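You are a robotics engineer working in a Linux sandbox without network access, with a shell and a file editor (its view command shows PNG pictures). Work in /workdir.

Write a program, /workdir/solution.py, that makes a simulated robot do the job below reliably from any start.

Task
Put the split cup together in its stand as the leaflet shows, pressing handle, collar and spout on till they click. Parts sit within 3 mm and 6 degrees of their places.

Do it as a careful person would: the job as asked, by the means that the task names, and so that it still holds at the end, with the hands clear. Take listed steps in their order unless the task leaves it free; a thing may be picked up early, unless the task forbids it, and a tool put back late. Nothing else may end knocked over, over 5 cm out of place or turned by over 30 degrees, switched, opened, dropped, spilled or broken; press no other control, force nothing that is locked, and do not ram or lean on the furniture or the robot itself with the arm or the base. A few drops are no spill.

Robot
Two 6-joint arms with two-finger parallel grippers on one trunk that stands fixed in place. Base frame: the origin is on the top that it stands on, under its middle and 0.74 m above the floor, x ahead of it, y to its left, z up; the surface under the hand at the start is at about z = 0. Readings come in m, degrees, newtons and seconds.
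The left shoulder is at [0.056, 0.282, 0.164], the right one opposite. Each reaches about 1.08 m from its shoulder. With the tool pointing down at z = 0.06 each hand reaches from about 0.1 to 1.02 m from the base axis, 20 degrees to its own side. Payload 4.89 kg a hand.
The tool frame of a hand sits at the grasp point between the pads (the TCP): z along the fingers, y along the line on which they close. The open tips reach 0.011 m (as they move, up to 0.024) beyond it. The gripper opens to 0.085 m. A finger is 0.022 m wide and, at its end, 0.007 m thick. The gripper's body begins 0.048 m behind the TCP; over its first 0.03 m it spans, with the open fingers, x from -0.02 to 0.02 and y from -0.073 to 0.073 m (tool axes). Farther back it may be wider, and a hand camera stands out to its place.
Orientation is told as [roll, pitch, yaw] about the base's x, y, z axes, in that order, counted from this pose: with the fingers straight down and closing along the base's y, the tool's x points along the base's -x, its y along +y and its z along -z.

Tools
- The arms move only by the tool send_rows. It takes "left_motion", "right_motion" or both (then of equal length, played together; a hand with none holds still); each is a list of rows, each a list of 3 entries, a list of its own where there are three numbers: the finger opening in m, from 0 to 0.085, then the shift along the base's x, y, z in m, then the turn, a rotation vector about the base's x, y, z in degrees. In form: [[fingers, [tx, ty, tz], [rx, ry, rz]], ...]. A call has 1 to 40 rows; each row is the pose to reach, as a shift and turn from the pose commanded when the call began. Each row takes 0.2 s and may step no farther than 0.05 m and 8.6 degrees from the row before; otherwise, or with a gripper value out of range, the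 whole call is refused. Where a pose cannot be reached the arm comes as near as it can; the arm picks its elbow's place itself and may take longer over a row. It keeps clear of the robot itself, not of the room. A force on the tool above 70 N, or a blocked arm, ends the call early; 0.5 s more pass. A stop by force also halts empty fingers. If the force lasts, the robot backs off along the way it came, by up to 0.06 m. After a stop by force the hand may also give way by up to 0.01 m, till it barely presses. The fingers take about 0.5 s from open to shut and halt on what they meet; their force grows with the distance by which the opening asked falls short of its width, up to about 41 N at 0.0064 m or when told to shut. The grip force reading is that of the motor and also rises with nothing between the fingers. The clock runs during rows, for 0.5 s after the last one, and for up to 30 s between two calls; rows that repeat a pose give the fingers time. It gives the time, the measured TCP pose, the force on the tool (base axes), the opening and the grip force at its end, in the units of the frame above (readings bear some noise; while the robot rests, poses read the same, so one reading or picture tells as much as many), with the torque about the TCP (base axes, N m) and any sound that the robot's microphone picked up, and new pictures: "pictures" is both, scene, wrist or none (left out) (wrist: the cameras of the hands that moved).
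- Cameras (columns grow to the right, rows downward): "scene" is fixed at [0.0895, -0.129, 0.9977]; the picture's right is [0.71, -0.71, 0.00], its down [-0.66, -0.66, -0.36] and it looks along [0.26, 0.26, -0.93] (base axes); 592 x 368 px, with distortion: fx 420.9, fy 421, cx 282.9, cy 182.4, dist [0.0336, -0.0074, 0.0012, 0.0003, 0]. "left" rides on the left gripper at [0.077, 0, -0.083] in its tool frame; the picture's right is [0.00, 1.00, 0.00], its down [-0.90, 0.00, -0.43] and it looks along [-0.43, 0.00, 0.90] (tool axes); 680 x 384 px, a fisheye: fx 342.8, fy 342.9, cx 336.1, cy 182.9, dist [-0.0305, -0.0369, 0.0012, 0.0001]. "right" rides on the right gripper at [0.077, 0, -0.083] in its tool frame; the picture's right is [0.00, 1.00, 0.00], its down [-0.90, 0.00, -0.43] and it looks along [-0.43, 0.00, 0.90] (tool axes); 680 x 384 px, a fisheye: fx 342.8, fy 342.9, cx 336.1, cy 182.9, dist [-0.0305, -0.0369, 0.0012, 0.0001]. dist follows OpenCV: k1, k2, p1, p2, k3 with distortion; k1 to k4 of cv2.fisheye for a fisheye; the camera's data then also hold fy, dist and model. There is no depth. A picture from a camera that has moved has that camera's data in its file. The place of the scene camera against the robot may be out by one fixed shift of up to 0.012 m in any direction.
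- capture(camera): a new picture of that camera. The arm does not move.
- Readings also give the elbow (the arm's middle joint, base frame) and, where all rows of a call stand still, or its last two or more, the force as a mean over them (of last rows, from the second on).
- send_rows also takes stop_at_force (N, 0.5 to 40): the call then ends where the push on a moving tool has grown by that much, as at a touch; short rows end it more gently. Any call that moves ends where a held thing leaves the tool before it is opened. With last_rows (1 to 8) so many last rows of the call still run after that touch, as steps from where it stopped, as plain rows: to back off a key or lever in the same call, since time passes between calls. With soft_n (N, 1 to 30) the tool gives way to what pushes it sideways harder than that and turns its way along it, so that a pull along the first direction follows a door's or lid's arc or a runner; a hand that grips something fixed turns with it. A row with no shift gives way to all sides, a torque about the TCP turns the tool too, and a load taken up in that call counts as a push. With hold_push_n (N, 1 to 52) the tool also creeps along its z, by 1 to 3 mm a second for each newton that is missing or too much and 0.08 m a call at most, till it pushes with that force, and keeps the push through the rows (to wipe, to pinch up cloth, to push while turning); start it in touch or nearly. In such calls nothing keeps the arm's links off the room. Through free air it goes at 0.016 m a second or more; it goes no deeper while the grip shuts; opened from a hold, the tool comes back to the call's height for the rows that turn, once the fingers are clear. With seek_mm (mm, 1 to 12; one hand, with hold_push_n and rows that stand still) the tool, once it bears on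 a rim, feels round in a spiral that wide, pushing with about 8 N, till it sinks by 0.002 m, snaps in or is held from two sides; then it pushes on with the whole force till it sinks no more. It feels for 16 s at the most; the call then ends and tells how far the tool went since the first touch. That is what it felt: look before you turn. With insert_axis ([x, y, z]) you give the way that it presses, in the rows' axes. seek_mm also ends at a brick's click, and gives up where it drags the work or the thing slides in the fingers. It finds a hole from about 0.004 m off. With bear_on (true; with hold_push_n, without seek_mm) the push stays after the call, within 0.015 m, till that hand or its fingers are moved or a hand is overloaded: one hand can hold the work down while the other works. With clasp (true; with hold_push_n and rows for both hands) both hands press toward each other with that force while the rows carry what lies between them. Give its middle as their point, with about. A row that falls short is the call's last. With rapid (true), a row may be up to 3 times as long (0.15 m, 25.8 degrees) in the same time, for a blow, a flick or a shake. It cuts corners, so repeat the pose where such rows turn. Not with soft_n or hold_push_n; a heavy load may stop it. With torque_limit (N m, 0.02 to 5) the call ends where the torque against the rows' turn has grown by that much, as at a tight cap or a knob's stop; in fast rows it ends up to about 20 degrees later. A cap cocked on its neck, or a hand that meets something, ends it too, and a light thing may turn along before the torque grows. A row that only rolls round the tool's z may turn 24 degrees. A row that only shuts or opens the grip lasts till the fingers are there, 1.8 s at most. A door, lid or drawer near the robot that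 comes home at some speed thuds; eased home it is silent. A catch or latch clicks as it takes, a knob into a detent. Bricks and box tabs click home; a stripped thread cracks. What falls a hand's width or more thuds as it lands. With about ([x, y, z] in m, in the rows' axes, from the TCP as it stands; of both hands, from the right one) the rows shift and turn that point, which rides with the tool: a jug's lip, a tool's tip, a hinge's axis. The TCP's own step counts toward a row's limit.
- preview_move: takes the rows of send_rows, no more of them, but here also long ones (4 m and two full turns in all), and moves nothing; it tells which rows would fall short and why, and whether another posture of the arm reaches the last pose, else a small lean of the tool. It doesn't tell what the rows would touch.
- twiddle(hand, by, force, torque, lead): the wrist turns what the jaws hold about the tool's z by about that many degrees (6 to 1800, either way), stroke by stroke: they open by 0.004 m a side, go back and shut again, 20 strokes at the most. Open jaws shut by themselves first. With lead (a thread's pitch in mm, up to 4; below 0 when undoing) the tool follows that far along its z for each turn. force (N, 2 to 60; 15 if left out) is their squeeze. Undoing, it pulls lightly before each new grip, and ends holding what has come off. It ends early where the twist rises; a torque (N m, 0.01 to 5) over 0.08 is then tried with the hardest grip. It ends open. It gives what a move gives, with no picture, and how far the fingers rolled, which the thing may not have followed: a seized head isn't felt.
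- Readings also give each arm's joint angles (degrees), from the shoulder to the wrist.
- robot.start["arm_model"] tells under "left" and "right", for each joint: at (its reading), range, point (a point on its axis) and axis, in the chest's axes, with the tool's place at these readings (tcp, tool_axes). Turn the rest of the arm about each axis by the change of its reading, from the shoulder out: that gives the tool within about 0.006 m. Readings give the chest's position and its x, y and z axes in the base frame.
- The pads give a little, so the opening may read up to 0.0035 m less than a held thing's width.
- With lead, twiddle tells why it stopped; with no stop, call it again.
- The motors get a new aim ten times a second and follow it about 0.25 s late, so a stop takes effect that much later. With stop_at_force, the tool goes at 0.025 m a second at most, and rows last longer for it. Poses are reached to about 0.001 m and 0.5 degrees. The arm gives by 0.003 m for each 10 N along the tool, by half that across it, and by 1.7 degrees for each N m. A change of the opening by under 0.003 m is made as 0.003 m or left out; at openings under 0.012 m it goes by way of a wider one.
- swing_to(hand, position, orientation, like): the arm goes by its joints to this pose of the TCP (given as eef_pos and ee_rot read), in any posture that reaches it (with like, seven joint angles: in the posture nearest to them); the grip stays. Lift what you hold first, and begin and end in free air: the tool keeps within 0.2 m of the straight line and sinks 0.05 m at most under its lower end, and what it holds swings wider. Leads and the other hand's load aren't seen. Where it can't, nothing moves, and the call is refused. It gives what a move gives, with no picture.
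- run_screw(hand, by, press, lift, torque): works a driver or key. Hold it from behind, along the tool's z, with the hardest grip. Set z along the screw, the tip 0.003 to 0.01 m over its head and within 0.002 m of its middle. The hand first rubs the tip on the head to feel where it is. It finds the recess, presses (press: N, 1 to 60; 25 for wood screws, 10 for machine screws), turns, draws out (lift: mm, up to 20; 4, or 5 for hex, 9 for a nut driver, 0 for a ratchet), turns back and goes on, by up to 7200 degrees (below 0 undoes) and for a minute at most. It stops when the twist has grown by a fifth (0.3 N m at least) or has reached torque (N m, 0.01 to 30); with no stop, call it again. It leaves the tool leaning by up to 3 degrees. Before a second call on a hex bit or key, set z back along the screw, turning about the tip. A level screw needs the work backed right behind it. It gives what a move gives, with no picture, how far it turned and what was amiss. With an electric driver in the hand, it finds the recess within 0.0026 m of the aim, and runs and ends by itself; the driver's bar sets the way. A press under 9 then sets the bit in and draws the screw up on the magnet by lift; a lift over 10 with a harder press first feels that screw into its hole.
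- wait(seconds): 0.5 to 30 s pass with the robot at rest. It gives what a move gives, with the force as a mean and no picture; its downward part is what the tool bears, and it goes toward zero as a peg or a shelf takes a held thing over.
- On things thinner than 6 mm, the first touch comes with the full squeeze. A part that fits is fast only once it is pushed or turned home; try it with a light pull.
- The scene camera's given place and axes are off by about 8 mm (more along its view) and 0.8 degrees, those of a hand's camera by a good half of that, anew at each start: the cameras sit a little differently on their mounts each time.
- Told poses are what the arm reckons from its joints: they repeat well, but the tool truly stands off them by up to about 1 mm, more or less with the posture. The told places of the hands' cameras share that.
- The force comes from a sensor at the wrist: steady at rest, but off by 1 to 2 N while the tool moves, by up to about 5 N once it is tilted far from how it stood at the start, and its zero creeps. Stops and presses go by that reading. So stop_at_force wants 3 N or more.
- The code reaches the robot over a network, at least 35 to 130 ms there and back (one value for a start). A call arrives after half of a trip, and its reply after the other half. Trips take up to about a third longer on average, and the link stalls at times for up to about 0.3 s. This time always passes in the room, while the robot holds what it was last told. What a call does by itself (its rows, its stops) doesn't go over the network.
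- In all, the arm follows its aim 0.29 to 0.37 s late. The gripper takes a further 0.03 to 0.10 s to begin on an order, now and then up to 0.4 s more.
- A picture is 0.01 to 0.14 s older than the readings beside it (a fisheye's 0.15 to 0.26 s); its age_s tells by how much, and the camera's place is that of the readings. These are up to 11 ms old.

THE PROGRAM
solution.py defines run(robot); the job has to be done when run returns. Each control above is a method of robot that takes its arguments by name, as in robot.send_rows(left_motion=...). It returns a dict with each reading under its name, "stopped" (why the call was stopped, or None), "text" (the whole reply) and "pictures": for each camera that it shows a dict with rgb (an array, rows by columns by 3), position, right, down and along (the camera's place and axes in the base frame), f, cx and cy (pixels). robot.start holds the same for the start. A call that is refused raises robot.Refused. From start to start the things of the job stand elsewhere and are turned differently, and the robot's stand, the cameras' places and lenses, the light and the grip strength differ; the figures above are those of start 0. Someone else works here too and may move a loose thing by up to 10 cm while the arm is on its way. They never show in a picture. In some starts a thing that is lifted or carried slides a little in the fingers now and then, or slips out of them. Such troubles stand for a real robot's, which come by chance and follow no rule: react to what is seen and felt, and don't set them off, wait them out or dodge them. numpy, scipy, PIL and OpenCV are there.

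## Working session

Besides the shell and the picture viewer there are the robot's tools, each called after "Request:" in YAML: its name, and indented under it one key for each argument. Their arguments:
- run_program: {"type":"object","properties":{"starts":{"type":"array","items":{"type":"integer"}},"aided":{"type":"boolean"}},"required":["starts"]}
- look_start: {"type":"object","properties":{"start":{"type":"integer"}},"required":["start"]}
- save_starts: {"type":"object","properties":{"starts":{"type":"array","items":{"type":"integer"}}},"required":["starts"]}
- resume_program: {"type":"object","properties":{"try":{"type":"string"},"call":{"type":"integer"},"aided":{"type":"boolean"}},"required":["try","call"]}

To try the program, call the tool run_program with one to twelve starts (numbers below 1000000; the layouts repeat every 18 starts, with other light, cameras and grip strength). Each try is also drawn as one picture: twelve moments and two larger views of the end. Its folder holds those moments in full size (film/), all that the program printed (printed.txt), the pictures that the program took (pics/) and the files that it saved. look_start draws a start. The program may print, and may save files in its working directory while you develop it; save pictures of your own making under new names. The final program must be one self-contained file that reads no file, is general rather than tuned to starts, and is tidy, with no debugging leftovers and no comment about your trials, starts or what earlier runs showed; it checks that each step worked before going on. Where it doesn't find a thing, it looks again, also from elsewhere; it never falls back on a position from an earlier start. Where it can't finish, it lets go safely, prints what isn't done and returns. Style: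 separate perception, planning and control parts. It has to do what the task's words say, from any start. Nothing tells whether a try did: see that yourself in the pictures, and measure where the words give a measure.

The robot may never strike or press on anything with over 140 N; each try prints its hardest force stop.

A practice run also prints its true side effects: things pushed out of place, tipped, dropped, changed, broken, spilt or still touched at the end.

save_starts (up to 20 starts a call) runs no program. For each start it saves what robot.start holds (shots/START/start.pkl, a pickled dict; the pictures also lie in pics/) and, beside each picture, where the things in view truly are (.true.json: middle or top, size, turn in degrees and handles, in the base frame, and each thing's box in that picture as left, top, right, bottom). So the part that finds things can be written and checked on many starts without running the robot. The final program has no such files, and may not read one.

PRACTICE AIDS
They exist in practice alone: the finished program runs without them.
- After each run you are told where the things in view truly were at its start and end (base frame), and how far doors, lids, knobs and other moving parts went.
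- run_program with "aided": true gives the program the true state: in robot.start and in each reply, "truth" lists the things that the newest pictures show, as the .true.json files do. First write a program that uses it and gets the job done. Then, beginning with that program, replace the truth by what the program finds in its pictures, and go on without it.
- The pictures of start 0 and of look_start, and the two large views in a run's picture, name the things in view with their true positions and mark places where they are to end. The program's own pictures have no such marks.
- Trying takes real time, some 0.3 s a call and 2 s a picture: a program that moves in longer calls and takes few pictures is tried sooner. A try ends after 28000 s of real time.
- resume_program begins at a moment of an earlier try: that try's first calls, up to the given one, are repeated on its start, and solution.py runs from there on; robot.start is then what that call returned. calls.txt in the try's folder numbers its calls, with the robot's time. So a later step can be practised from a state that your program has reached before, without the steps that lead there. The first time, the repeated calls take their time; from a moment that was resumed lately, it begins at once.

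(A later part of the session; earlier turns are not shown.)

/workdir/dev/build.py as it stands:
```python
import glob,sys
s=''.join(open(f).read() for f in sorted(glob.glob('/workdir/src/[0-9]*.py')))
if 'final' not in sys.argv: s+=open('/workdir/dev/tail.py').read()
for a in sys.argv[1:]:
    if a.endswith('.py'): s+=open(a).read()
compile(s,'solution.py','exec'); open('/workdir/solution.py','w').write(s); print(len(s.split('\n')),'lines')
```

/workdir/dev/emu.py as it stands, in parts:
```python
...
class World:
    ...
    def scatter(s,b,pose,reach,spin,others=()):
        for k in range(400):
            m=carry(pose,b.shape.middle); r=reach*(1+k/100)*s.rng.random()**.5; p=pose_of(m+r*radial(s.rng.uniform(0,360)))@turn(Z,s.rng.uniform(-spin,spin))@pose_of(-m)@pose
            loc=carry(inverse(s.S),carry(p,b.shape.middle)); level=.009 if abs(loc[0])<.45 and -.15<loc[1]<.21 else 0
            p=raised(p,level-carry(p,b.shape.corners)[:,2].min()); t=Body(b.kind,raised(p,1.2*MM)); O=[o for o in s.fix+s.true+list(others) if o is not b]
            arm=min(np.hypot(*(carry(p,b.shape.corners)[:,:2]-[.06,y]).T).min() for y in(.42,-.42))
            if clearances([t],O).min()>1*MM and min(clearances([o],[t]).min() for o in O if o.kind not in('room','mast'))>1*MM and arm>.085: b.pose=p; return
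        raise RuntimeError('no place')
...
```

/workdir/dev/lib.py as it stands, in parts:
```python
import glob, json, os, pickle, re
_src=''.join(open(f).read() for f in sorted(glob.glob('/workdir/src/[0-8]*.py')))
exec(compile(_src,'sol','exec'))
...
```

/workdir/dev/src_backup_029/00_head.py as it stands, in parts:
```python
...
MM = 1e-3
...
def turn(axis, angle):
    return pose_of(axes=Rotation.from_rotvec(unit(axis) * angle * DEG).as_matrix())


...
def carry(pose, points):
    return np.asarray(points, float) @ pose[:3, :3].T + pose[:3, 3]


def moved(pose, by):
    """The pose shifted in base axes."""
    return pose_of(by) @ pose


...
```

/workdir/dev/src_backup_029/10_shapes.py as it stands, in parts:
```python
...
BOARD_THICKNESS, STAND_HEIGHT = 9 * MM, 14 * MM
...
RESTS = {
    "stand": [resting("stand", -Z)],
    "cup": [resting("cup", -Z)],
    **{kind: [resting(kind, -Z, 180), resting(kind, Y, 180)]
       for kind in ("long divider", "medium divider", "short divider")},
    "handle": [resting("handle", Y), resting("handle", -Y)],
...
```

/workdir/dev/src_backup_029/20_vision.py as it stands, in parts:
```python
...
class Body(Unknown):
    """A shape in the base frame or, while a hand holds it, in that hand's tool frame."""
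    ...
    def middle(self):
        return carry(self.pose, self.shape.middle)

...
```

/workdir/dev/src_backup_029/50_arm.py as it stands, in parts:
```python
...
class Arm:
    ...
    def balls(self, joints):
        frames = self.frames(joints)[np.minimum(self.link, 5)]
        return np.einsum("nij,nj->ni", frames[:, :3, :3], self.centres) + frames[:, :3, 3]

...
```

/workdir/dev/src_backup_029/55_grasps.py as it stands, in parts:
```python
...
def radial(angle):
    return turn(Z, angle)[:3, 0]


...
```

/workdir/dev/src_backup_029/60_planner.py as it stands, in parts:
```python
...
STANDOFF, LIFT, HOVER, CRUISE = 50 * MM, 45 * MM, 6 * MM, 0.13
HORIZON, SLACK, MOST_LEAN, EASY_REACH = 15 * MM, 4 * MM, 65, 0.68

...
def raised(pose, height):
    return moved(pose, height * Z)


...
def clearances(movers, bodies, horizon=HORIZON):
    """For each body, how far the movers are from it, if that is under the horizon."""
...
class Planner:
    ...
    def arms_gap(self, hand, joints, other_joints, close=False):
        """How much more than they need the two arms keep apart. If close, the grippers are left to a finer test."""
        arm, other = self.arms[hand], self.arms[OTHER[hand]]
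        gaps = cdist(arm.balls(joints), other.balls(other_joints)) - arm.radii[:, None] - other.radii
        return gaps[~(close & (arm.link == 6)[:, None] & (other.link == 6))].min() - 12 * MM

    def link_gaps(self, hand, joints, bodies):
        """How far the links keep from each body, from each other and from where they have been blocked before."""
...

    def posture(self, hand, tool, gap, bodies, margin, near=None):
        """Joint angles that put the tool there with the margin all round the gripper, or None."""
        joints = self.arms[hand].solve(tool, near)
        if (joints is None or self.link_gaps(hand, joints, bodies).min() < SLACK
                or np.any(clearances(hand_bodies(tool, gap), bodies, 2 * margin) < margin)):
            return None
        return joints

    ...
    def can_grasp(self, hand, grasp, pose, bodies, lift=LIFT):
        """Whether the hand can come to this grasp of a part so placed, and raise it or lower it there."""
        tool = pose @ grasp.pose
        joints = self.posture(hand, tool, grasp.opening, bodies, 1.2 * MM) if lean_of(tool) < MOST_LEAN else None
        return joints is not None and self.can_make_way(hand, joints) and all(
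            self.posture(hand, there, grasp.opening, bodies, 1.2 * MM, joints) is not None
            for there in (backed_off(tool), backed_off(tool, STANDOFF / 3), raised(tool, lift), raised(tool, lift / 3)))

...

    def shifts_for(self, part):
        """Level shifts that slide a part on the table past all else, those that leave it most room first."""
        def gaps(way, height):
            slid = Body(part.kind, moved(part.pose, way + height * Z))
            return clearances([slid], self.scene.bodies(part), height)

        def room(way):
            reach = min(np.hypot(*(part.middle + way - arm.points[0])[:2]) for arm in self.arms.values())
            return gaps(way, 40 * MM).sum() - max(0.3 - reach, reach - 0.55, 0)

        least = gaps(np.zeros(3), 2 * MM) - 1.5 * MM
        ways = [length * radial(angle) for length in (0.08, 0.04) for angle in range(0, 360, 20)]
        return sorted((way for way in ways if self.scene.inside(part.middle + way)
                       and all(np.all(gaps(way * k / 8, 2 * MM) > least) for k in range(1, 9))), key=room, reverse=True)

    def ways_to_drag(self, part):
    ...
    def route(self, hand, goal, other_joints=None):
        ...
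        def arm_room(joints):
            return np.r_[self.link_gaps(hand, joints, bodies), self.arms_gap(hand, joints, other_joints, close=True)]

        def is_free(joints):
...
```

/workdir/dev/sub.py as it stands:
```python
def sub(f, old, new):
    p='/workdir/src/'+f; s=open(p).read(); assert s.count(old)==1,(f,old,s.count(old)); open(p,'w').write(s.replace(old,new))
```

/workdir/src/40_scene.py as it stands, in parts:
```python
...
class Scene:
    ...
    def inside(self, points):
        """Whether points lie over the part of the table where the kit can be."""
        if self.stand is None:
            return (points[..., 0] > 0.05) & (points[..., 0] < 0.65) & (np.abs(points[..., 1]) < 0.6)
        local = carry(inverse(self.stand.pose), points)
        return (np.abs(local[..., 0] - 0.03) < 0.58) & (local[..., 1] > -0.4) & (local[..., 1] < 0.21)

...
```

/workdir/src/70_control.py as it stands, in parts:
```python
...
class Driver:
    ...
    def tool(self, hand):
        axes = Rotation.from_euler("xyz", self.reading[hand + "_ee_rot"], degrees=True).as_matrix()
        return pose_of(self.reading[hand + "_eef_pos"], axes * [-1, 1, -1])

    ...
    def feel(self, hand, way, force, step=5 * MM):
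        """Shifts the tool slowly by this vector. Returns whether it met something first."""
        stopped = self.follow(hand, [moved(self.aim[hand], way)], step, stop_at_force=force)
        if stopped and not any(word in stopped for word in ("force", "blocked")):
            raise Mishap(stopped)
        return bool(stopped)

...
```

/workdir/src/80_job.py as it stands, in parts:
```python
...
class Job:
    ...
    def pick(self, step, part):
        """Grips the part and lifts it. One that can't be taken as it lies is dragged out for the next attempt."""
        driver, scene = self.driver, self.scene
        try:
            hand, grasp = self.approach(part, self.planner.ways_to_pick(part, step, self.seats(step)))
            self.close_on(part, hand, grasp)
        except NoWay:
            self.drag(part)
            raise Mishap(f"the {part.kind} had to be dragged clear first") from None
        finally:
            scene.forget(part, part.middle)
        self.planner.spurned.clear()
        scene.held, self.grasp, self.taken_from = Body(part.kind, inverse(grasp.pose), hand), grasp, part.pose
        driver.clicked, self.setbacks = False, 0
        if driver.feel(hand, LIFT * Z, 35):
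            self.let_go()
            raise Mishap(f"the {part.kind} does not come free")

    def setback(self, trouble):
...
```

```bash
cd /workdir && cat dev/emu2.sh; ls dev; cat dev/sub.py; cat dev/emu2.py 2>/dev/null | head -150; cat src/40_scene.py | head -50; grep -n "class Shape" -A62 src/00_head.py
```

```text
#!/bin/bash
# dev/emu2.sh MODE first last
m=$(( ($2+$3)/2 )); cd /workdir
OMP_NUM_THREADS=1 python3 dev/emu.py $1 $2 $m > /tmp/a.txt 2>&1 & OMP_NUM_THREADS=1 python3 dev/emu.py $1 $m $3 > /tmp/b.txt 2>&1; wait; cat /tmp/a.txt /tmp/b.txt | cut -c1-${W:-330}
ba.py
base.py
build.py
cam.py
colours.py
crop.py
d1.py
d10.py
d2.py
d3.py
d4.py
d5.py
d6.py
d7.py
d8.py
d9.py
drop.py
emu.py
emu2.sh
inside.py
key.py
leaf0.png
leaf1.png
leaf2.png
leaf3.png
lib.py
m.py
meas.py
mont.py
mount_left.npy
p1.py
p2.py
peek.py
photo.py
pk.py
reg.py
s.sh
s0.png
s1.png
sheet.png
sheet.py
sheet2.png
solution_022.py
solution_025.py
solution_031.py
src_010
src_014
src_backup_021
src_backup_022
src_backup_024
src_backup_029
st.py
stress.py
sub.py
t1.py
t2.py
t3.py
tail.py
upto.py
w.py
why.py
def sub(f, old, new):
    p='/workdir/src/'+f; s=open(p).read(); assert s.count(old)==1,(f,old,s.count(old)); open(p,'w').write(s.replace(old,new))


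# ======================================================================================
# Perception, part 3: what is known of the scene
# ======================================================================================

KIT = ("cup", "collar", "handle", "spout", "lid", "long divider", "medium divider", "medium divider",
       "short divider", "short divider")


def swaying(views, scale=2):
    return [view.sway.expect(scale * np.array(SWAY), prior=np.eye(4)) for view in views]


def squared(plate):
    """A held plate's pose, turned flat against the pads and set midway between them."""
    axes = plate.pose[:3, :3]
    closing = max([*axes.T, *-axes.T], key=lambda axis: axis @ Y)
    attitude = pose_of(axes=Rotation.align_vectors([Y], [closing])[0].as_matrix() @ axes)
    return centred(plate.shape, attitude, plate.middle * [1, 0, 1])


def best_start(kind, hand, poses, views, others, spread, frame):
    """Fits a part from each of the poses and returns the best fit. The first pose is favoured."""
    trials = [Body(kind, pose, hand).expect(spread, frame) for pose in poses]
    for trial in trials:
        fit(views, [trial], others, COARSE)
    merits = [merit(views, trial, others) for trial in trials]
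    merits[0] *= 1.1
    return trials[int(np.argmax(merits))].pose


class Scene:
    """The stand and what is fixed with it, the loose parts, the fitted ones and the one in a hand."""

    def __init__(self):
        self.stand = self.held = self.last_seen = None
        self.fixtures, self.loose, self.fitted = [Body("mast", np.eye(4))], [], []
        self.fallen = set()

    def bodies(self, without=None):
        return [body for body in (*self.fixtures, *self.loose, *self.fitted) if body is not without]

    def in_sight(self, *without):
        """All that can hide something in a picture."""
        bodies = [body for body in (*self.bodies(), self.held) if body not in (None, *without)]
        return [body for body in bodies if body.shape.colour != "room"]

    def load(self, hand):
        return self.held if self.held and self.held.hand == hand else None
183:class Shape:
184-    """A rigid part made of solids; the first gives it its colour."""
185-
186-    def __init__(self, *solids):
187-        self.solids = solids
188-        self.corners = np.vstack([s.hull.corners for s in solids])
189-        self.low, self.high = self.corners.min(0), self.corners.max(0)
190-        self.middle, self.colour = (self.low + self.high) / 2, solids[0].colour
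191-        self.radius = np.linalg.norm(self.corners - self.middle, axis=1).max()
192-        self.balls = np.array([s.middle for s in solids]), np.array([s.reach for s in solids])
193-        hulls = [h for s in solids if s.traced for h in (s.hull, s.hollow) if h is not None]
194-        self.points, self.tangents, self.faces, self.sharp = (
195-            np.concatenate([getattr(h, key) for h in hulls]) if hulls else None
196-            for key in ("points", "tangents", "faces", "sharp"))
197-
198-    @functools.cached_property
199-    def skin(self):
200-        """Points spread over the edges, at most one in each 3 mm cell."""
201-        hulls = [h for s in self.solids for h in (s.hull, s.hollow) if h is not None]
202-        points = np.vstack([self.corners, *[h.points for h in hulls]])
203-        return points[np.unique(np.round(points / (3 * MM)), axis=0, return_index=True)[1]]
204-
205-    @functools.cached_property
206-    def flesh(self):
207-        """Points spread through the traced solids, more of them in the larger ones."""
208-        random, points = np.random.default_rng(0), []
209-        for solid in (s for s in self.solids if s.traced):
210-            inner = random.uniform(solid.low, solid.high, (2000, 3))
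211-            points.append(inner[solid.distance(inner) < -0.9 * MM][:int(solid.reach / (0.5 * MM))])
212-        return random.permutation(np.vstack(points))
213-
214-    def edges_from(self, eye):
215-        """Indices of the edge points that can show as a crease or an outline from there."""
216-        facing = np.einsum("nfk,nk->nf", self.faces, self.points - eye) < 0
217-        return np.flatnonzero(self.sharp | (facing[:, 0] != facing[:, 1]))
218-
219-    def solids_along(self, eye, rays):
220-        """The solids that some rays may meet, each with the indices of those rays."""
221-        offsets = self.balls[0] - eye
222-        near = (np.sum(offsets ** 2, 1) - self.balls[1] ** 2)[:, None] < (offsets @ rays.T) ** 2
223-        return [(self.solids[k], np.flatnonzero(near[k])) for k in np.flatnonzero(near.any(1))]
224-
225-    def clearance(self, points, radii, horizon):
226-        """The least distance from balls at these points, if it is under the horizon."""
227-        near = np.maximum(self.low - points, points - self.high).max(1) < radii + horizon
228-        points, radii, least = points[near], radii[near], horizon
229-        for solid in self.solids if len(points) else ():
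230-            near = np.maximum(solid.low - points, points - solid.high).max(1) < radii + least
231-            if near.any():
232-                least = min(least, (solid.distance(points[near]) - radii[near]).min())
233-        return least
```

```bash
cd /workdir && cat dev/emu.py; cp -r src dev/src_backup_031
```

```text
# kinematic emulator: python3 dev/emu.py MODE first last   (MODE: plain | move | drop[:kind])
exec(open('/workdir/dev/lib.py').read())
import time,sys,io,traceback
from scipy.spatial import Delaunay
def layout(n):
    st=pickle.load(open(f'shots/{n}/start.pkl','rb')); T={}
    for f in glob.glob(f'shots/{n}/**/*.true.json',recursive=True):
        j=json.load(open(f)); j=j if isinstance(j,list) else j.get('things',j)
        for t in j: T[t['name']+(str(t['centre']) if 'divider' in t['name'] else '')]=t
    for d in (f'runs/014_start{n+36}',f'runs/019_start{n+36}' if n>12 else 'x'):
        if os.path.exists(d):
            T={}; rec=pickle.load(open(d+'/rec.pkl','rb'))
            for k,r in rec[:9]:
                for t in r.get('truth',[]): T[t['name']]=t
    if 'cup stand' not in T and 'split cup board' in T: T['cup stand']={'name':'cup stand','centre':np.array(T['split cup board']['centre'])-[.03,0,0]}
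    return st,T
@functools.lru_cache(None)
def stable(kind):
    sh=SHAPES[kind]; com=sh.flesh.mean(0) if kind!='cup' else np.array([2e-3,0,.036]); H=ConvexHull(sh.corners); eq=np.round(H.equations,5); out=[]
    for e in np.unique(eq,axis=0):
        pts=sh.corners[np.abs(sh.corners@e[:3]+e[3])<2e-5]; R=Rotation.align_vectors([-Z],[unit(e[:3])])[0].as_matrix()
        try:
            if Delaunay((pts@R.T)[:,:2]).find_simplex((R@com)[:2])>=0:
                h=-(com@e[:3]+e[3]); 
                if 'divider' in kind and h>.01: continue
                out.append((pose_of(axes=R),ConvexHull((pts@R.T)[:,:2]).volume**.5/h))
        except Exception: pass
    return out
class Refused(Exception): pass
class Fake:
    Refused=Refused
    def __init__(s,st):
        s.start=st; s.r={k:v for k,v in st.items() if k!='pictures'}; s.r['text']=''; s.r['stopped']=None; s.J=None; s.calls=0; s.notes=[]
    def bind(s,J):
        s.J=J; s.q={h:J.driver.joints(h) for h in HANDS}; s.cmd={h:J.driver.tool(h) for h in HANDS}
    def wait(s,**k): s.r=dict(s.r,text='',stopped=None); return s.r
    def send_rows(s,**k):
        h='left' if 'left_motion' in k else 'right'; rows=k[h+'_motion']; arm=s.J.driver.arms[h]; r=dict(s.r,text='',stopped=None); s.calls+=1
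        if not 1<=len(rows)<=40: raise Refused('count')
        base=prev=s.cmd[h]
        for g,t,w in rows:
            p=pose_of(base[:3,3]+t,Rotation.from_rotvec(w,degrees=True).as_matrix()@base[:3,:3]); d,a=apart(prev,p); prev=p
            if d>.05 or a>8.6: s.notes.append('REFUSED'); raise Refused('step')
        for g,t,w in rows:
            p=pose_of(base[:3,3]+t,Rotation.from_rotvec(w,degrees=True).as_matrix()@base[:3,:3]); q=arm.solve(p,s.q[h])
            if q is None: s.notes.append('short:'+sys._getframe(3).f_code.co_name); break
            if 'stop_at_force' in k and t[2]<-.05 and k['stop_at_force']==4 and carry(p@s.J.scene.held.pose,s.J.scene.held.shape.corners)[:,2].min()<.009: r['stopped']='force'; break
            s.q[h]=q; s.cmd[h]=p; s.check(h,q,p,g)
        if 'hold_push_n' in k and 'insert_axis' not in k: r['text']='heard: snap'
        if k.get('stop_at_force')==5 or sys._getframe(4).f_code.co_name=='drag' and 'stop_at_force' in k: r['stopped']='force'
        g=rows[-1][0]; p=s.cmd[h]
        if g==0:
            f=sys._getframe(3)
            if f.f_code.co_name=='grip': W.width[h]=f.f_back.f_locals['grasp'].width
            g=W.width.get(h,0)
        else: W.width.pop(h,None)
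        if W.drop and s.J.scene.held and s.J.scene.held.kind==W.drop and s.J.scene.held.hand==h and W.rng.random()<.6 and len(rows)>3: W.fall(s.J,h,p); g=0; r['stopped']='the held thing left the tool'
        full=list(r[h+'_joint angles'])
        for i,v in zip(arm.real,s.q[h]): full[i]=v
        r.update({h+'_finger_gap':g,h+'_eef_pos':p[:3,3],h+'_ee_rot':Rotation.from_matrix(p[:3,:3]*[-1,1,-1]).as_euler('xyz',degrees=True),h+'_joint angles':full}); s.r=r; return r
    def check(s,h,q,p,g):
        J=s.J; sc=J.scene; fixed=[b for b in sc.fixtures]; who=[f.name for f in traceback.extract_stack()[-8:-2]]
        if J.planner.link_gaps(h,q,fixed+sc.fitted+W.true).min()<-2*MM: s.notes.append('link:'+'>'.join(w for w in who if w not in('send','follow','move'))[-30:])
        if J.planner.arms_gap(h,q,s.q[OTHER[h]],True)<0:
            a,b=J.driver.arms[h],J.driver.arms[OTHER[h]]; gaps=cdist(a.balls(q),b.balls(s.q[OTHER[h]]))-a.radii[:,None]-b.radii
            if gaps[~((a.link==6)[:,None]&(b.link==6))].min()<0: s.notes.append('arms:'+'>'.join(w for w in who if w not in('send','follow','move'))[-30:])
        if 'press' not in who and 'let_go' not in who and 'close_on' not in who and g>0:
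            c=clearances(hand_bodies(p,g),fixed+sc.fitted+W.true)
            if c.min()<0: s.notes.append('hand:'+(fixed+sc.fitted+W.true)[c.argmin()].kind+':'+'>'.join(w for w in who if w not in('send','follow','move'))[-30:])
class World:
    def __init__(s,n,mode,seed):
        s.rng=np.random.default_rng(seed); s.st,T=layout(n); s.width={}; s.what=''
        s.S=pose_of([*T['cup stand']['centre'][:2],0.023])@turn(Z,-90); s.true=[]; s.fix=[Body(k,s.S) for k in('stand','board','room')]+[Body('mast',np.eye(4))]
        def place(kind,t,rest):
            p=turn(Z,t['yaw'])@rest; p=moved(p,t['centre']-carry(p,SHAPES[kind].middle)); return Body(kind,p)
        for t in T.values():
            kind={v:k for k,v in TRUE.items()}.get(t['name'],t['name'])
            if kind in KIT and 'divider' not in kind: s.true.append(place(kind,t,RESTS[kind][seed%2 if kind=='handle' else 0][0]))
        for kind,(x,y) in zip(KIT[5:],RACKS): s.true.append(Body(kind,s.S@shift(x*MM,y*MM,-.014)))
        for kind in KIT[:5]:
            if not any(b.kind==kind for b in s.true):
                b=Body(kind,s.S@shift(-.3,.105,.018) if kind=='spout' else s.S@shift(0,.14,-.014)) if kind in('spout','lid') else Body(kind,moved(RESTS[kind][0][0],[.25,.3,0]))
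                if kind not in('spout','lid'): s.scatter(b,b.pose,.08,180)
                s.true.append(b)
        kind=mode.partition(':')[2]; s.move=s.drop=None
        if mode.startswith('move'): s.move=kind or s.rng.choice(['cup','handle','collar','lid'])
        if mode.startswith('drop'): s.drop=kind or s.rng.choice(KIT)
    def scatter(s,b,pose,reach,spin,others=()):
        for k in range(400):
            m=carry(pose,b.shape.middle); r=reach*(1+k/100)*s.rng.random()**.5; p=pose_of(m+r*radial(s.rng.uniform(0,360)))@turn(Z,s.rng.uniform(-spin,spin))@pose_of(-m)@pose
            loc=carry(inverse(s.S),carry(p,b.shape.middle)); level=.009 if abs(loc[0])<.45 and -.15<loc[1]<.21 else 0
            p=raised(p,level-carry(p,b.shape.corners)[:,2].min()); t=Body(b.kind,raised(p,1.2*MM)); O=[o for o in s.fix+s.true+list(others) if o is not b]
            arm=min(np.hypot(*(carry(p,b.shape.corners)[:,:2]-[.06,y]).T).min() for y in(.42,-.42))
            if clearances([t],O).min()>1*MM and min(clearances([o],[t]).min() for o in O if o.kind not in('room','mast'))>1*MM and arm>.085: b.pose=p; return
        raise RuntimeError('no place')
    def fall(s,J,h,p):
        kind=s.drop; s.drop=None; s.width.pop(h,None); rests=stable(kind); w=np.array([r[1] for r in rests]); att=turn(Z,s.rng.uniform(0,360))@rests[s.rng.choice(len(w),p=w**.5/(w**.5).sum())][0]
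        b=Body(kind,np.eye(4)); s.scatter(b,centred(b.shape,att,carry(p@J.scene.held.pose,b.shape.middle)),.06,180,J.scene.fitted); s.true.append(b); s.what=f'{kind} fell at {b.middle.round(3)} up {(b.pose[:3,:3].T@Z).round(2)}'
search=lambda kind,*a,**k: Body('stand',W.S)
calibrate=lambda *a: None
Job.look=lambda s,*h,**k:[None for _ in h]
def _find(s,kind,views,**k):
    if len(views)<3: F.notes.append(f'views{len(views)}')
    b=next((b for b in W.true if b.kind==kind and not any(getattr(l,'real',None) is b for l in s.loose)),None)
    if b: n=Body(kind,b.pose); n.real=b; s.loose.append(n)
Scene.find=_find
def _track(s,part,view):
    if part.kind==W.move and hasattr(part,'real'):
        W.move=None; W.scatter(part.real,part.real.pose,.1,45,s.fitted); W.what=f'{part.kind} moved to {part.real.middle.round(3)}'; return False
    return True
Scene.track=_track
Scene.gauge_held=lambda s,v,mate=None,*a:(mate and setattr(mate,"support",1),True)[1]
def _gp(s,part,*a): return Body(part.kind,part.seat)
Scene.gauge_placed=_gp
_co=Job.close_on
def close_on(s,part,hand,grasp):
    _co(s,part,hand,grasp)
    if hasattr(part,'real'): W.true.remove(part.real)
Job.close_on=close_on
_pb=Job.set_down
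def pb(s,**kw):
    k=s.scene.held.kind; F.notes.append('PUTBACK'); lg=s.let_go
    s.let_go=lambda:(W.true.append(Body(k,s.held_pose())),lg()); _pb(s,**kw); del s.let_go
Job.set_down=pb
_dr=Job.drag
def dr(s,part):
    _dr(s,part); F.notes.append('DRAG')
    if hasattr(part,'real'): part.real.pose=part.pose
Job.drag=dr
_ho=Job.hand_over
Job.hand_over=lambda s,st:(F.notes.append('HO-'+st.kind[:3]),_ho(s,st))
def trial(n,mode,seed):
    global W,F,J
    W=World(n,mode,seed); F=Fake(W.st); J=Job(F); F.bind(J); t0=time.time(); buf=io.StringIO(); end='ok'
    with contextlib.redirect_stdout(buf):
        try: J.work()
        except (Mishap,Stuck) as e: end='FAILED '+str(e)
        J.finish()
    tr=Counter(l[17:70] for l in buf.getvalue().splitlines() if 'not seen where' not in l and 'slipped' not in l)
    print(seed,'L%d'%n,end,'%.0fs'%(time.time()-t0),W.what,dict(tr) or '',dict(Counter(F.notes)) or '',flush=True)
if len(sys.argv)>3:
    for seed in range(int(sys.argv[2]),int(sys.argv[3])):
        try: trial(seed%18,sys.argv[1],seed)
        except KeyError as e: print(seed,'skip',e)
```

```bash
cd /workdir && cat > dev/m.py <<'EOF'
exec(open('/workdir/dev/sub.py').read())
P='60_planner.py'
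sub(P,"HORIZON, SLACK, MOST_LEAN, EASY_REACH = 15 * MM, 4 * MM, 65, 0.68","HORIZON, SLACK, MOST_LEAN, EASY_REACH, BASE_ROOM = 15 * MM, 4 * MM, 65, 0.68, 0.105")
sub(P,'''    def posture(self, hand, tool, gap, bodies, margin, near=None):
''','''    def base_gap(self, points):
        """How far the points keep out of the square round each arm's base in which nothing can be raised."""
        return min(np.abs(points - arm.points[0])[:, :2].max(1).min() for arm in self.arms.values()) - BASE_ROOM

    def load_gap(self, hand, joints):
        """How far what the hand holds keeps from the bases and from the upper arm."""
        arm, load = self.arms[hand], self.scene.load(hand)
        if load is None:
            return HORIZON
        points, upper = carry(arm.tool(joints) @ load.pose, load.shape.corners), arm.link == 1
        return min(self.base_gap(points), (cdist(points, arm.balls(joints)[upper]) - arm.radii[upper]).min())

    def posture(self, hand, tool, gap, bodies, margin, near=None):
''')
sub(P,'''    def shifts_for(self, part):
        """Level shifts that slide a part on the table past all else, those that leave it most room first."""
        def gaps(way, height):
            slid = Body(part.kind, moved(part.pose, way + height * Z))
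            return clearances([slid], self.scene.bodies(part), height)

        def room(way):
            reach = min(np.hypot(*(part.middle + way - arm.points[0])[:2]) for arm in self.arms.values())
            return gaps(way, 40 * MM).sum() - max(0.3 - reach, reach - 0.55, 0)

        least = gaps(np.zeros(3), 2 * MM) - 1.5 * MM
        ways = [length * radial(angle) for length in (0.08, 0.04) for angle in range(0, 360, 20)]
        return sorted((way for way in ways if self.scene.inside(part.middle + way)
                       and all(np.all(gaps(way * k / 8, 2 * MM) > least) for k in range(1, 9))), key=room, reverse=True)
''','''    def gaps_after(self, part, way, horizon):
        return clearances([Body(part.kind, moved(part.pose, way))], self.scene.bodies(part), horizon)

    def can_slide(self, part, way, height=2 * MM):
        """Whether a part that is raised by the height can be shifted so far past all else."""
        gaps = (self.gaps_after(part, way * k / 8 + height * Z, 2 * MM) for k in range(9))
        least = next(gaps) - 1.5 * MM
        return self.scene.inside(part.middle + way) and all(np.all(gap > least) for gap in gaps)

    def way_out(self, hand, grasp, part):
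        """The shifts, slightly up and then level, that take a gripped part from beside an arm's base; else none."""
        corners, bodies = carry(part.pose, part.shape.corners), self.scene.bodies(part)
        height = max(0, BOARD_THICKNESS - corners[:, 2].min()) + 3 * MM
        ways = [length * radial(angle) for length in (0.02, 0.035, 0.05, 0.07) for angle in range(0, 360, 15)]
        ways.sort(key=lambda way: abs(self.base_gap(corners + way) - 25 * MM) + np.linalg.norm(way) / 2)
        for way in ways if self.base_gap(corners) < 0 else ():
            stages = (moved(part.pose, way * k / 3 + height * Z) for k in (3, 2, 1))
            if (self.base_gap(corners + way) > 0 and self.can_slide(part, way, height)
                    and all(self.can_grasp(hand, grasp, pose, bodies) for pose in stages)):
                return [height * Z, way]
        return []

    def shifts_for(self, part):
        """Level shifts that slide a part on the table past all else, those that leave it most room first."""
        def room(way):
            reach = min(np.hypot(*(part.middle + way - arm.points[0])[:2]) for arm in self.arms.values())
            return self.gaps_after(part, way + 40 * MM * Z, 40 * MM).sum() - max(0.3 - reach, reach - 0.55, 0)

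        ways = [length * radial(angle) for length in (0.08, 0.04) for angle in range(0, 360, 20)]
        return sorted((way for way in ways if self.can_slide(part, way)), key=room, reverse=True)
''')
sub(P,'''            return np.r_[self.link_gaps(hand, joints, bodies), self.arms_gap(hand, joints, other_joints, close=True)]
''','''            return np.r_[self.link_gaps(hand, joints, bodies), self.load_gap(hand, joints),
                         self.arms_gap(hand, joints, other_joints, close=True)]
''')
sub('80_job.py','''        driver.clicked, self.setbacks = False, 0
        if driver.feel(hand, LIFT * Z, 35):
''','''        driver.clicked, self.setbacks = False, 0
        for way in self.planner.way_out(hand, grasp, part):
            driver.feel(hand, way, 8)
        if driver.feel(hand, LIFT * Z, 35):
''')
s=open('dev/emu.py').read()
s=s.replace("        if 'press' not in who and 'let_go'","""        if sc.load(h):
            pts=carry(p@sc.held.pose,sc.held.shape.corners); pts=pts[pts[:,2]>.035]
            if len(pts) and min(np.hypot(*(pts[:,:2]-[.06,y]).T).min() for y in(.42,-.42))<.1: s.notes.append('BASE:'+'>'.join(w for w in who if w not in('send','follow','move'))[-30:])
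        if 'press' not in who and 'let_go'""")
s=s.replace("        if mode.startswith('move')","""        if mode.startswith('base'):
            b=next(b for b in s.true if b.kind==(kind or 'handle')); side=1 if s.S[1,3]>-.02 else -1
            for k in range(300):
                p=turn(Z,s.rng.uniform(0,360))@RESTS[b.kind][-(seed%2)][0]; s.scatter(b,moved(p,([.19,side*.39,0]-carry(p,b.shape.middle))*[1,1,0]),.05,1)
                if np.abs(carry(b.pose,b.shape.corners)[:,:2]-[.06,side*.42]).max(1).min()<.1: break
            s.what=f'{b.kind} at {b.middle.round(3)}'
        if mode.startswith('move')""")
s=s.replace("_ho=Job.hand_over","""if hasattr(Planner,'way_out'):
    _wo=Planner.way_out
    def wo(s,h,g,part):
        r=_wo(s,h,g,part)
        if r or s.base_gap(carry(part.pose,part.shape.corners))<0: F.notes.append('OUT%s'%(r and (r[1][:2]*1e3).round()))
        return r
    Planner.way_out=wo
_ho=Job.hand_over""")
open('dev/emu.py','w').write(s)
EOF
python3 dev/m.py && time dev/emu2.sh plain 0 18
```

```text
0 L0 ok 13s   {'HO-han': 1}
1 L1 ok 9s   {'HO-han': 1}
2 L2 ok 14s   {'HO-han': 1}
3 L3 ok 10s   
4 L4 ok 11s   {'HO-han': 1}
5 L5 ok 10s   
6 L6 ok 7s   
7 L7 ok 10s   
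8 L8 ok 8s   
9 L9 ok 13s   {'HO-han': 1}
10 L10 ok 9s   
11 L11 ok 10s   {'OUT[-18. -30.]': 1}
12 L12 ok 10s   
13 L13 ok 10s   {'OUT[43. 25.]': 1, 'HO-han': 1}
14 L14 ok 8s   {'HO-han': 1}
15 L15 ok 12s  {'the handle had to be dragged clear first.': 1} {'DRAG': 1}
16 L16 ok 9s   {'HO-han': 1}
17 L17 ok 8s   
real	1m32.865s
user	3m1.942s
sys	0m0.795s
```

```bash
cd /workdir && sed -i "s#glob.glob('/workdir/src/\[0-8\]\*.py')#glob.glob(os.environ.get('SRC','/workdir/src')+'/[0-8]*.py')#" dev/lib.py && head -2 dev/lib.py && sed -i "s#F.notes.append('OUT%s'%(r and#F.notes.append('OUT %s %s %s'%(part.kind,part.middle.round(3),r and#" dev/emu.py && echo OLD && SRC=/workdir/dev/src_backup_031 dev/emu2.sh plain 10 16 && echo NEW && dev/emu2.sh plain 11 12; dev/emu2.sh plain 33 34;  dev/emu2.sh plain 31 32; echo; time W=260 dev/emu2.sh base 100 140
```

```text
import glob, json, os, pickle, re
_src=''.join(open(f).read() for f in sorted(glob.glob(os.environ.get('SRC','/workdir/src')+'/[0-8]*.py')))
OLD
10 L10 ok 12s   
11 L11 ok 8s   
12 L12 ok 9s   
13 L13 ok 13s   {'BASE:work>fit_part>pick>feel': 12, 'HO-han': 1, 'BASE:hand_over>travel_to>travel': 2}
14 L14 ok 9s   {'HO-han': 1}
15 L15 ok 13s  {'the handle had to be dragged clear first.': 1} {'DRAG': 1}
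NEW
11 L11 ok 13s   {'OUT handle [0.169 0.286 0.018] [-18. -30.]': 1}
33 L15 ok 17s  {'the handle had to be dragged clear first.': 1} {'DRAG': 1}
31 L13 ok 13s   {'OUT handle [0.188 0.429 0.018] [43. 25.]': 1, 'HO-han': 1}

100 L10 ok 18s handle at [0.158 0.367 0.009] {'the handle had to be dragged clear first.': 1} {'DRAG': 1, 'OUT handle [0.144 0.288 0.009] [ -0. -35.]': 1, 'HO-han': 1}
101 L11 ok 14s handle at [0.197 0.361 0.018] {'there is no way to pass the handle to the other hand.': 1} {'OUT handle [0.197 0.361 0.018] [ 30. -18.]': 1, 'HO-han': 2, 'PUTBACK': 1}
102 L12 ok 8s handle at [0.195 0.361 0.018]  {'OUT handle [0.195 0.361 0.018] [30. 17.]': 1}
103 L13 ok 15s handle at [0.186 0.406 0.018] {'the handle had to be dragged clear first.': 1} {'DRAG': 1, 'HO-han': 1}
104 L14 ok 16s handle at [0.161 0.407 0.009] {'the handle had to be dragged clear first.': 1, 'there is no way to pass the handle to the other hand.': 1} {'DRAG': 1, 'OUT handle [0.147 0.329 0.009] [ 48. -13.]': 1, 'HO-han': 1, 'PUTBACK': 1}
105 L15 ok 10s handle at [0.188 0.412 0.018]  {'OUT handle [0.188 0.412 0.018] [34. -9.]': 1, 'HO-han': 1}
106 L16 ok 14s handle at [0.181 0.407 0.018] {'there is no way to pass the handle to the other hand.': 1} {'OUT handle [0.181 0.407 0.018] [17. 10.]': 1, 'HO-han': 2, 'PUTBACK': 1}
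107 L17 ok 9s handle at [0.161 0.392 0.009]  {'OUT handle [0.161 0.392 0.009] [50.  0.]': 1}
108 L0 ok 13s handle at [0.162 0.358 0.009] {'the handle had to be dragged clear first.': 1} {'DRAG': 1, 'OUT handle [0.148 0.279 0.009] [-18. -30.]': 1, 'HO-han': 1}
109 L1 ok 14s handle at [0.162 0.411 0.009] {'the handle had to be dragged clear first.': 1} {'DRAG': 1, 'OUT handle [0.148 0.332 0.009] [61. 35.]': 1}
110 L2 ok 13s handle at [0.159 0.355 0.009] {'the handle had to be dragged clear first.': 1} {'DRAG': 1, 'OUT handle [0.173 0.276 0.009] [ -0. -20.]': 1}
111 L3 ok 13s handle at [0.178 0.397 0.009] {'the handle had to be dragged clear first.': 1} {'DRAG': 1, 'OUT handle [0.164 0.318 0.009] [ 48. -13.]': 1, 'HO-han': 1}
112 L4 ok 13s handle at [0.182 0.405 0.018]  {'OUT handle [0.182 0.405 0.018] [  9. -34.]': 1}
113 L5 ok 11s handle at [0.187 0.38  0.018]  {'OUT handle [0.187 0.38  0.018] [ 18. -68.]': 1, 'HO-han': 1}
114 L6 ok 12s handle at [0.166 0.359 0.009]  {'OUT handle [0.166 0.359 0.009] [50.  0.]': 1}
115 L7 ok 12s handle at [ 0.191 -0.389  0.018]  {'OUT handle [ 0.191 -0.389  0.018] [34.  9.]': 1, 'HO-han': 1}
116 L8 ok 9s handle at [0.172 0.343 0.009]  {'OUT handle [0.172 0.343 0.009] [50.  0.]': 1, 'HO-han': 1}
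117 L9 ok 9s handle at [0.165 0.397 0.009]  {'OUT handle [0.165 0.397 0.009] [43. 25.]': 1}
118 L10 ok 14s handle at [0.164 0.352 0.009] {'the handle had to be dragged clear first.': 1} {'DRAG': 1, 'HO-han': 1}
119 L11 ok 11s handle at [0.183 0.387 0.018]  {'OUT handle [0.183 0.387 0.018] []': 1, 'BASE:work>fit_part>pick>feel': 12, 'HO-han': 1, 'BASE:hand_over>travel_to>travel': 6}
120 L12 ok 13s handle at [0.195 0.358 0.018]  {'OUT handle [0.195 0.358 0.018] [35.  0.]': 1, 'HO-han': 1}
121 L13 ok 10s handle at [0.182 0.352 0.018]  {'OUT handle [0.182 0.352 0.018] [48. 13.]': 1, 'HO-han': 1}
122 L14 ok 12s handle at [0.161 0.418 0.009] {'the handle had to be dragged clear first.': 1} {'DRAG': 1, 'OUT handle [0.147 0.497 0.009] [50.  0.]': 1}
123 L15 ok 13s handle at [0.192 0.401 0.018] {'there is no way to pass the handle to the other hand.': 1} {'OUT handle [0.192 0.401 0.018] [ 35. -35.]': 1, 'HO-han': 2, 'PUTBACK': 1}
124 L16 ok 15s handle at [0.171 0.411 0.018] {'the handle had to be dragged clear first.': 1} {'arms:pick>dr>drag>back_off': 8, 'DRAG': 1, 'arms:work>take_stock>park': 2, 'HO-han': 1}
125 L17 ok 10s handle at [0.193 0.374 0.018]  {'OUT handle [0.193 0.374 0.018] [35.  0.]': 1, 'HO-han': 1}
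126 L0 ok 10s handle at [0.197 0.375 0.018]  {'OUT handle [0.197 0.375 0.018] [ 30. -18.]': 1, 'HO-han': 1}
127 L1 ok 9s handle at [0.175 0.355 0.009]  {'OUT handle [0.175 0.355 0.009] [50.  0.]': 1, 'HO-han': 1}
128 L2 ok 9s handle at [0.161 0.36  0.009]  {'OUT handle [0.161 0.36  0.009] [68. 18.]': 1}
129 L3 ok 10s handle at [0.199 0.415 0.018]  {'OUT handle [0.199 0.415 0.018] [30. 17.]': 1, 'HO-han': 1}
130 L4 ok 16s handle at [0.185 0.403 0.018] {'the handle had to be dragged clear first.': 1} {'DRAG': 1}
131 L5 ok 10s handle at [0.168 0.358 0.018]  {'OUT handle [0.168 0.358 0.018] [ 48. -13.]': 1}
132 L6 ok 9s handle at [0.198 0.367 0.018]  {'OUT handle [0.198 0.367 0.018] [34.  9.]': 1}
133 L7 ok 11s handle at [ 0.193 -0.351  0.018]  {'OUT handle [ 0.193 -0.351  0.018] [34.  9.]': 1, 'HO-han': 1}
134 L8 ok 9s handle at [0.167 0.409 0.009]  {'OUT handle [0.167 0.409 0.009] [ 35. -61.]': 1}
135 L9 ok 10s handle at [0.163 0.354 0.009]  {'OUT handle [0.163 0.354 0.009] [68. 18.]': 1, 'HO-han': 1}
136 L10 ok 10s handle at [0.2   0.399 0.018]  {'OUT handle [0.2   0.399 0.018] [30. 17.]': 1, 'HO-han': 1}
137 L11 ok 11s handle at [0.195 0.367 0.018]  {'OUT handle [0.195 0.367 0.018] [34. -9.]': 1, 'HO-han': 1}
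138 L12 ok 10s handle at [0.198 0.414 0.018]  {'OUT handle [0.198 0.414 0.018] [30. 17.]': 1, 'HO-han': 1}
139 L13 ok 14s handle at [0.192 0.375 0.018] {'there is no way to pass the handle to the other hand.': 1} {'OUT handle [0.192 0.375 0.018] [35.  0.]': 1, 'HO-han': 2, 'PUTBACK': 1}
real	4m9.386s
user	7m47.805s
sys	0m1.230s
```

```bash
cd /workdir && (W=250 dev/emu2.sh base:collar 200 212; W=250 dev/emu2.sh move 300 336) | grep -v "ok [0-9]*s [a-z ]*moved to [^{]*\({'HO-han': 1}\)\?$"
```

```text
200 L2 ok 37s collar at [0.199 0.42  0.017] {'the handle had to be dragged clear first.': 1, 'the collar had to be dragged clear first.': 1} {'DRAG': 2, 'HO-han': 1}
201 L3 ok 12s collar at [0.201 0.359 0.017]  {'OUT collar [0.201 0.359 0.017] [35.  0.]': 1}
202 L4 ok 30s collar at [0.198 0.431 0.017] {'the collar had to be dragged clear first.': 1} {'HO-han': 1, 'DRAG': 1}
203 L5 ok 37s collar at [0.199 0.439 0.017] {'the collar had to be dragged clear first.': 1} {'DRAG': 1}
204 L6 ok 10s collar at [0.199 0.397 0.017]  {'OUT collar [0.199 0.397 0.017] [35.  0.]': 1}
205 L7 ok 13s collar at [ 0.201 -0.411  0.017]  {'OUT collar [ 0.201 -0.411  0.017] [ 35. -35.]': 1}
206 L8 ok 25s collar at [0.199 0.377 0.017] {'the collar had to be dragged clear first.': 1} {'DRAG': 1}
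207 L9 ok 17s collar at [0.197 0.408 0.017]  {'HO-han': 1, 'OUT collar [0.197 0.408 0.017] [35.  0.]': 1}
208 L10 ok 14s collar at [0.201 0.43  0.017]  {'OUT collar [0.201 0.43  0.017] [35.  0.]': 1}
209 L11 ok 14s collar at [0.189 0.371 0.017] {'there is no way to pass the handle to the other hand.': 1} {'OUT handle [0.169 0.286 0.018] [-18. -30.]': 1, 'HO-han': 2, 'PUTBACK': 1, 'OUT collar [0.189 0.371 0.017] [ 43. -25.]': 1}
210 L12 ok 14s collar at [0.201 0.373 0.017]  {'OUT collar [0.201 0.373 0.017] [35.  0.]': 1}
211 L13 ok 13s collar at [0.18  0.346 0.017]  {'OUT handle [0.188 0.429 0.018] [43. 25.]': 1, 'HO-han': 1, 'OUT collar [0.18  0.346 0.017] [ 18. -68.]': 1}
301 L13 ok 12s cup moved to [0.108 0.247 0.04 ]  {'OUT handle [0.188 0.429 0.018] [43. 25.]': 1, 'HO-han': 1}
311 L5 ok 11s handle moved to [0.162 0.29  0.018]  {'OUT handle [0.162 0.29  0.018] [20.  0.]': 1}
317 L11 ok 13s cup moved to [0.264 0.345 0.049]  {'OUT handle [0.169 0.286 0.018] [-18. -30.]': 1}
319 L13 ok 12s lid moved to [0.41  0.15  0.025]  {'OUT handle [0.188 0.429 0.018] [43. 25.]': 1, 'HO-han': 1}
322 L16 ok 11s cup moved to [0.181 0.297 0.049]  {'OUT cup [0.181 0.297 0.049] [ 35. -35.]': 1, 'HO-han': 1}
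335 L11 ok 11s cup moved to [0.337 0.345 0.049]  {'OUT handle [0.169 0.286 0.018] [-18. -30.]': 1}
```

```bash
cd /workdir && W=250 dev/emu2.sh drop 400 440 > /tmp/drop_new.txt; grep -c " ok " /tmp/drop_new.txt; grep -E "FAILED|BASE|arms:|hand:|link:|short|OUT|Trace|Error" /tmp/drop_new.txt | grep -v "L1[13] ok"
```

```text
40
404 L8 ok 12s short divider fell at [ 0.421 -0.334  0.011] up [ 0. -1.  0.]  {'HO-sho': 1}
406 L10 ok 14s short divider fell at [ 0.377 -0.368  0.011] up [0. 1. 0.]  {'HO-sho': 1}
411 L15 ok 20s handle fell at [ 0.302 -0.06   0.04 ] up [-1.    0.    0.01] {'the handle had to be dragged clear first.': 1} {'DRAG': 1, 'hand:handle:>trial>work>take_stock>fingers': 3, 'HO-han': 1}
412 L16 ok 15s short divider fell at [ 0.419 -0.247  0.011] up [0. 1. 0.]  {'HO-sho': 1, 'HO-han': 1}
414 L0 ok 13s short divider fell at [ 0.478 -0.268  0.011] up [ 0. -1.  0.]  {'HO-sho': 1, 'HO-han': 1}
421 L7 ok 15s collar fell at [0.424 0.144 0.057] up [-0.95 -0.32 -0.  ]  {'hand:collar:>trial>work>take_stock>fingers': 3, 'hand:collar:work>take_stock>park': 1, 'HO-col': 1}
429 L15 ok 19s cup fell at [0.196 0.3   0.068] up [-0.66  0.22 -0.72] {'the handle had to be dragged clear first.': 1} {'OUT cup [0.196 0.3   0.068] [  9. -34.]': 1, 'HO-cup': 1, 'DRAG': 1}
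434 L2 ok 20s short divider fell at [ 0.228 -0.009  0.011] up [0. 1. 0.] {'there is no way to pass the handle to the other hand.': 1} {'HO-sho': 1, 'HO-han': 1, 'PUTBACK': 1}
436 L4 ok 19s short divider fell at [ 0.426 -0.275  0.011] up [ 0. -1.  0.]  {'HO-sho': 1, 'HO-han': 1}
438 L6 ok 18s short divider fell at [0.46  0.144 0.011] up [ 0. -1.  0.]  {'HO-sho': 1, 'HO-han': 1}
```

```bash
cd /workdir && python3 dev/build.py && awk 'length>120' src/*.py | head
```

```text
2336 lines
```

Request:
run_program:
  starts: [139,141,159]

```text
start 139: the program ran to its end; ended at 799 s after 391 calls; force stops 0; side effects: none; picture: runs/035_start139/film.png
truly, at the start (base frame, m): split cup middle [0.134, 0.21, 0.046], turned 101.0 degrees; long divider middle [0.234, -0.14, 0.047], turned -90.0 degrees; medium divider middle [0.324, -0.14, 0.047], turned -90.0 degrees; medium divider middle [0.414, -0.14, 0.047], turned -90.0 degrees; short divider middle [0.279, -0.27, 0.047], turned -90.0 degrees; short divider middle [0.369, -0.27, 0.047], turned -90.0 degrees; dust lid middle [0.433, 0.06, 0.026], turned -90.0 degrees; cup handle middle [0.188, 0.429, 0.018], turned -26.0 degrees; cup collar middle [0.328, 0.226, 0.017], turned 132.0 degrees; cup spout middle [0.398, 0.37, 0.076], turned -90.0 degrees; split cup leaflet middle [0.598, 0.06, 0.133], turned -90.0 degrees; split cup board middle [0.323, 0.06, 0.033], turned -90.0 degrees
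truly, at the end (base frame, m): split cup middle [0.294, 0.06, 0.063], turned -91.0 degrees; dust lid middle [0.293, 0.06, 0.12], turned -90.0 degrees; cup handle middle [0.293, -0.017, 0.065], turned -91.0 degrees; cup collar middle [0.294, 0.06, 0.103], turned 134.0 degrees; cup spout middle [0.295, 0.126, 0.094], turned -91.0 degrees; split cup leaflet middle [0.598, 0.06, 0.133], turned -90.0 degrees; cup stand middle [0.293, 0.06, 0.026], turned -90.0 degrees; split cup board middle [0.323, 0.06, 0.033], turned -90.0 degrees
Trying again, as the part slipped out of the fingers.
The cup is put together.

start 141: the program ran to its end; ended at 657 s after 326 calls; force stops 0; side effects: none; picture: runs/035_start141/film.png
truly, at the start (base frame, m): split cup middle [0.208, 0.261, 0.049], turned 10.0 degrees; long divider middle [0.234, -0.14, 0.047], turned -90.0 degrees; medium divider middle [0.324, -0.14, 0.047], turned -90.0 degrees; medium divider middle [0.414, -0.14, 0.047], turned -90.0 degrees; short divider middle [0.279, -0.27, 0.047], turned -90.0 degrees; short divider middle [0.369, -0.27, 0.047], turned -90.0 degrees; dust lid middle [0.433, 0.06, 0.026], turned -90.0 degrees; cup handle middle [0.167, 0.376, 0.018], turned -4.0 degrees; cup collar middle [0.413, 0.271, 0.017], turned -154.0 degrees; cup spout middle [0.398, 0.37, 0.076], turned -90.0 degrees; split cup leaflet middle [0.598, 0.06, 0.133], turned -90.0 degrees; split cup board middle [0.323, 0.06, 0.033], turned -90.0 degrees; cup stand middle [0.293, 0.06, 0.026], turned -90.0 degrees
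truly, at the end (base frame, m): split cup middle [0.293, 0.059, 0.063], turned -90.0 degrees; dust lid middle [0.293, 0.059, 0.12], turned -92.0 degrees; cup handle middle [0.293, -0.017, 0.065], turned -91.0 degrees; cup collar middle [0.293, 0.059, 0.103], turned -155.0 degrees; cup spout middle [0.293, 0.125, 0.094], turned -90.0 degrees; split cup leaflet middle [0.598, 0.06, 0.133], turned -90.0 degrees; cup stand middle [0.293, 0.06, 0.026], turned -90.0 degrees; split cup board middle [0.323, 0.06, 0.033], turned -90.0 degrees
The cup is put together.

start 159: the program ran to its end; ended at 706 s after 331 calls; force stops 0; side effects: none; picture: runs/035_start159/film.png
truly, at the start (base frame, m): split cup middle [0.208, 0.261, 0.049], turned 10.0 degrees; long divider middle [0.234, -0.14, 0.047], turned -90.0 degrees; medium divider middle [0.324, -0.14, 0.047], turned -90.0 degrees; medium divider middle [0.414, -0.14, 0.047], turned -90.0 degrees; short divider middle [0.279, -0.27, 0.047], turned -90.0 degrees; short divider middle [0.369, -0.27, 0.047], turned -90.0 degrees; dust lid middle [0.433, 0.06, 0.026], turned -90.0 degrees; cup handle middle [0.167, 0.376, 0.018], turned -4.0 degrees; cup collar middle [0.413, 0.271, 0.017], turned -154.0 degrees; cup spout middle [0.398, 0.37, 0.076], turned -90.0 degrees; split cup leaflet middle [0.598, 0.06, 0.133], turned -90.0 degrees; split cup board middle [0.323, 0.06, 0.033], turned -90.0 degrees; cup stand middle [0.293, 0.06, 0.026], turned -90.0 degrees
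truly, at the end (base frame, m): split cup middle [0.293, 0.059, 0.063], turned -89.0 degrees; dust lid middle [0.293, 0.058, 0.12], turned -90.0 degrees; cup handle middle [0.293, -0.018, 0.065], turned -92.0 degrees; cup collar middle [0.293, 0.059, 0.103], turned -153.0 degrees; cup spout middle [0.293, 0.125, 0.094], turned -91.0 degrees; split cup leaflet middle [0.598, 0.06, 0.133], turned -90.0 degrees; cup stand middle [0.293, 0.059, 0.026], turned -90.0 degrees; split cup board middle [0.323, 0.06, 0.033], turned -90.0 degrees
The cup is put together.
```

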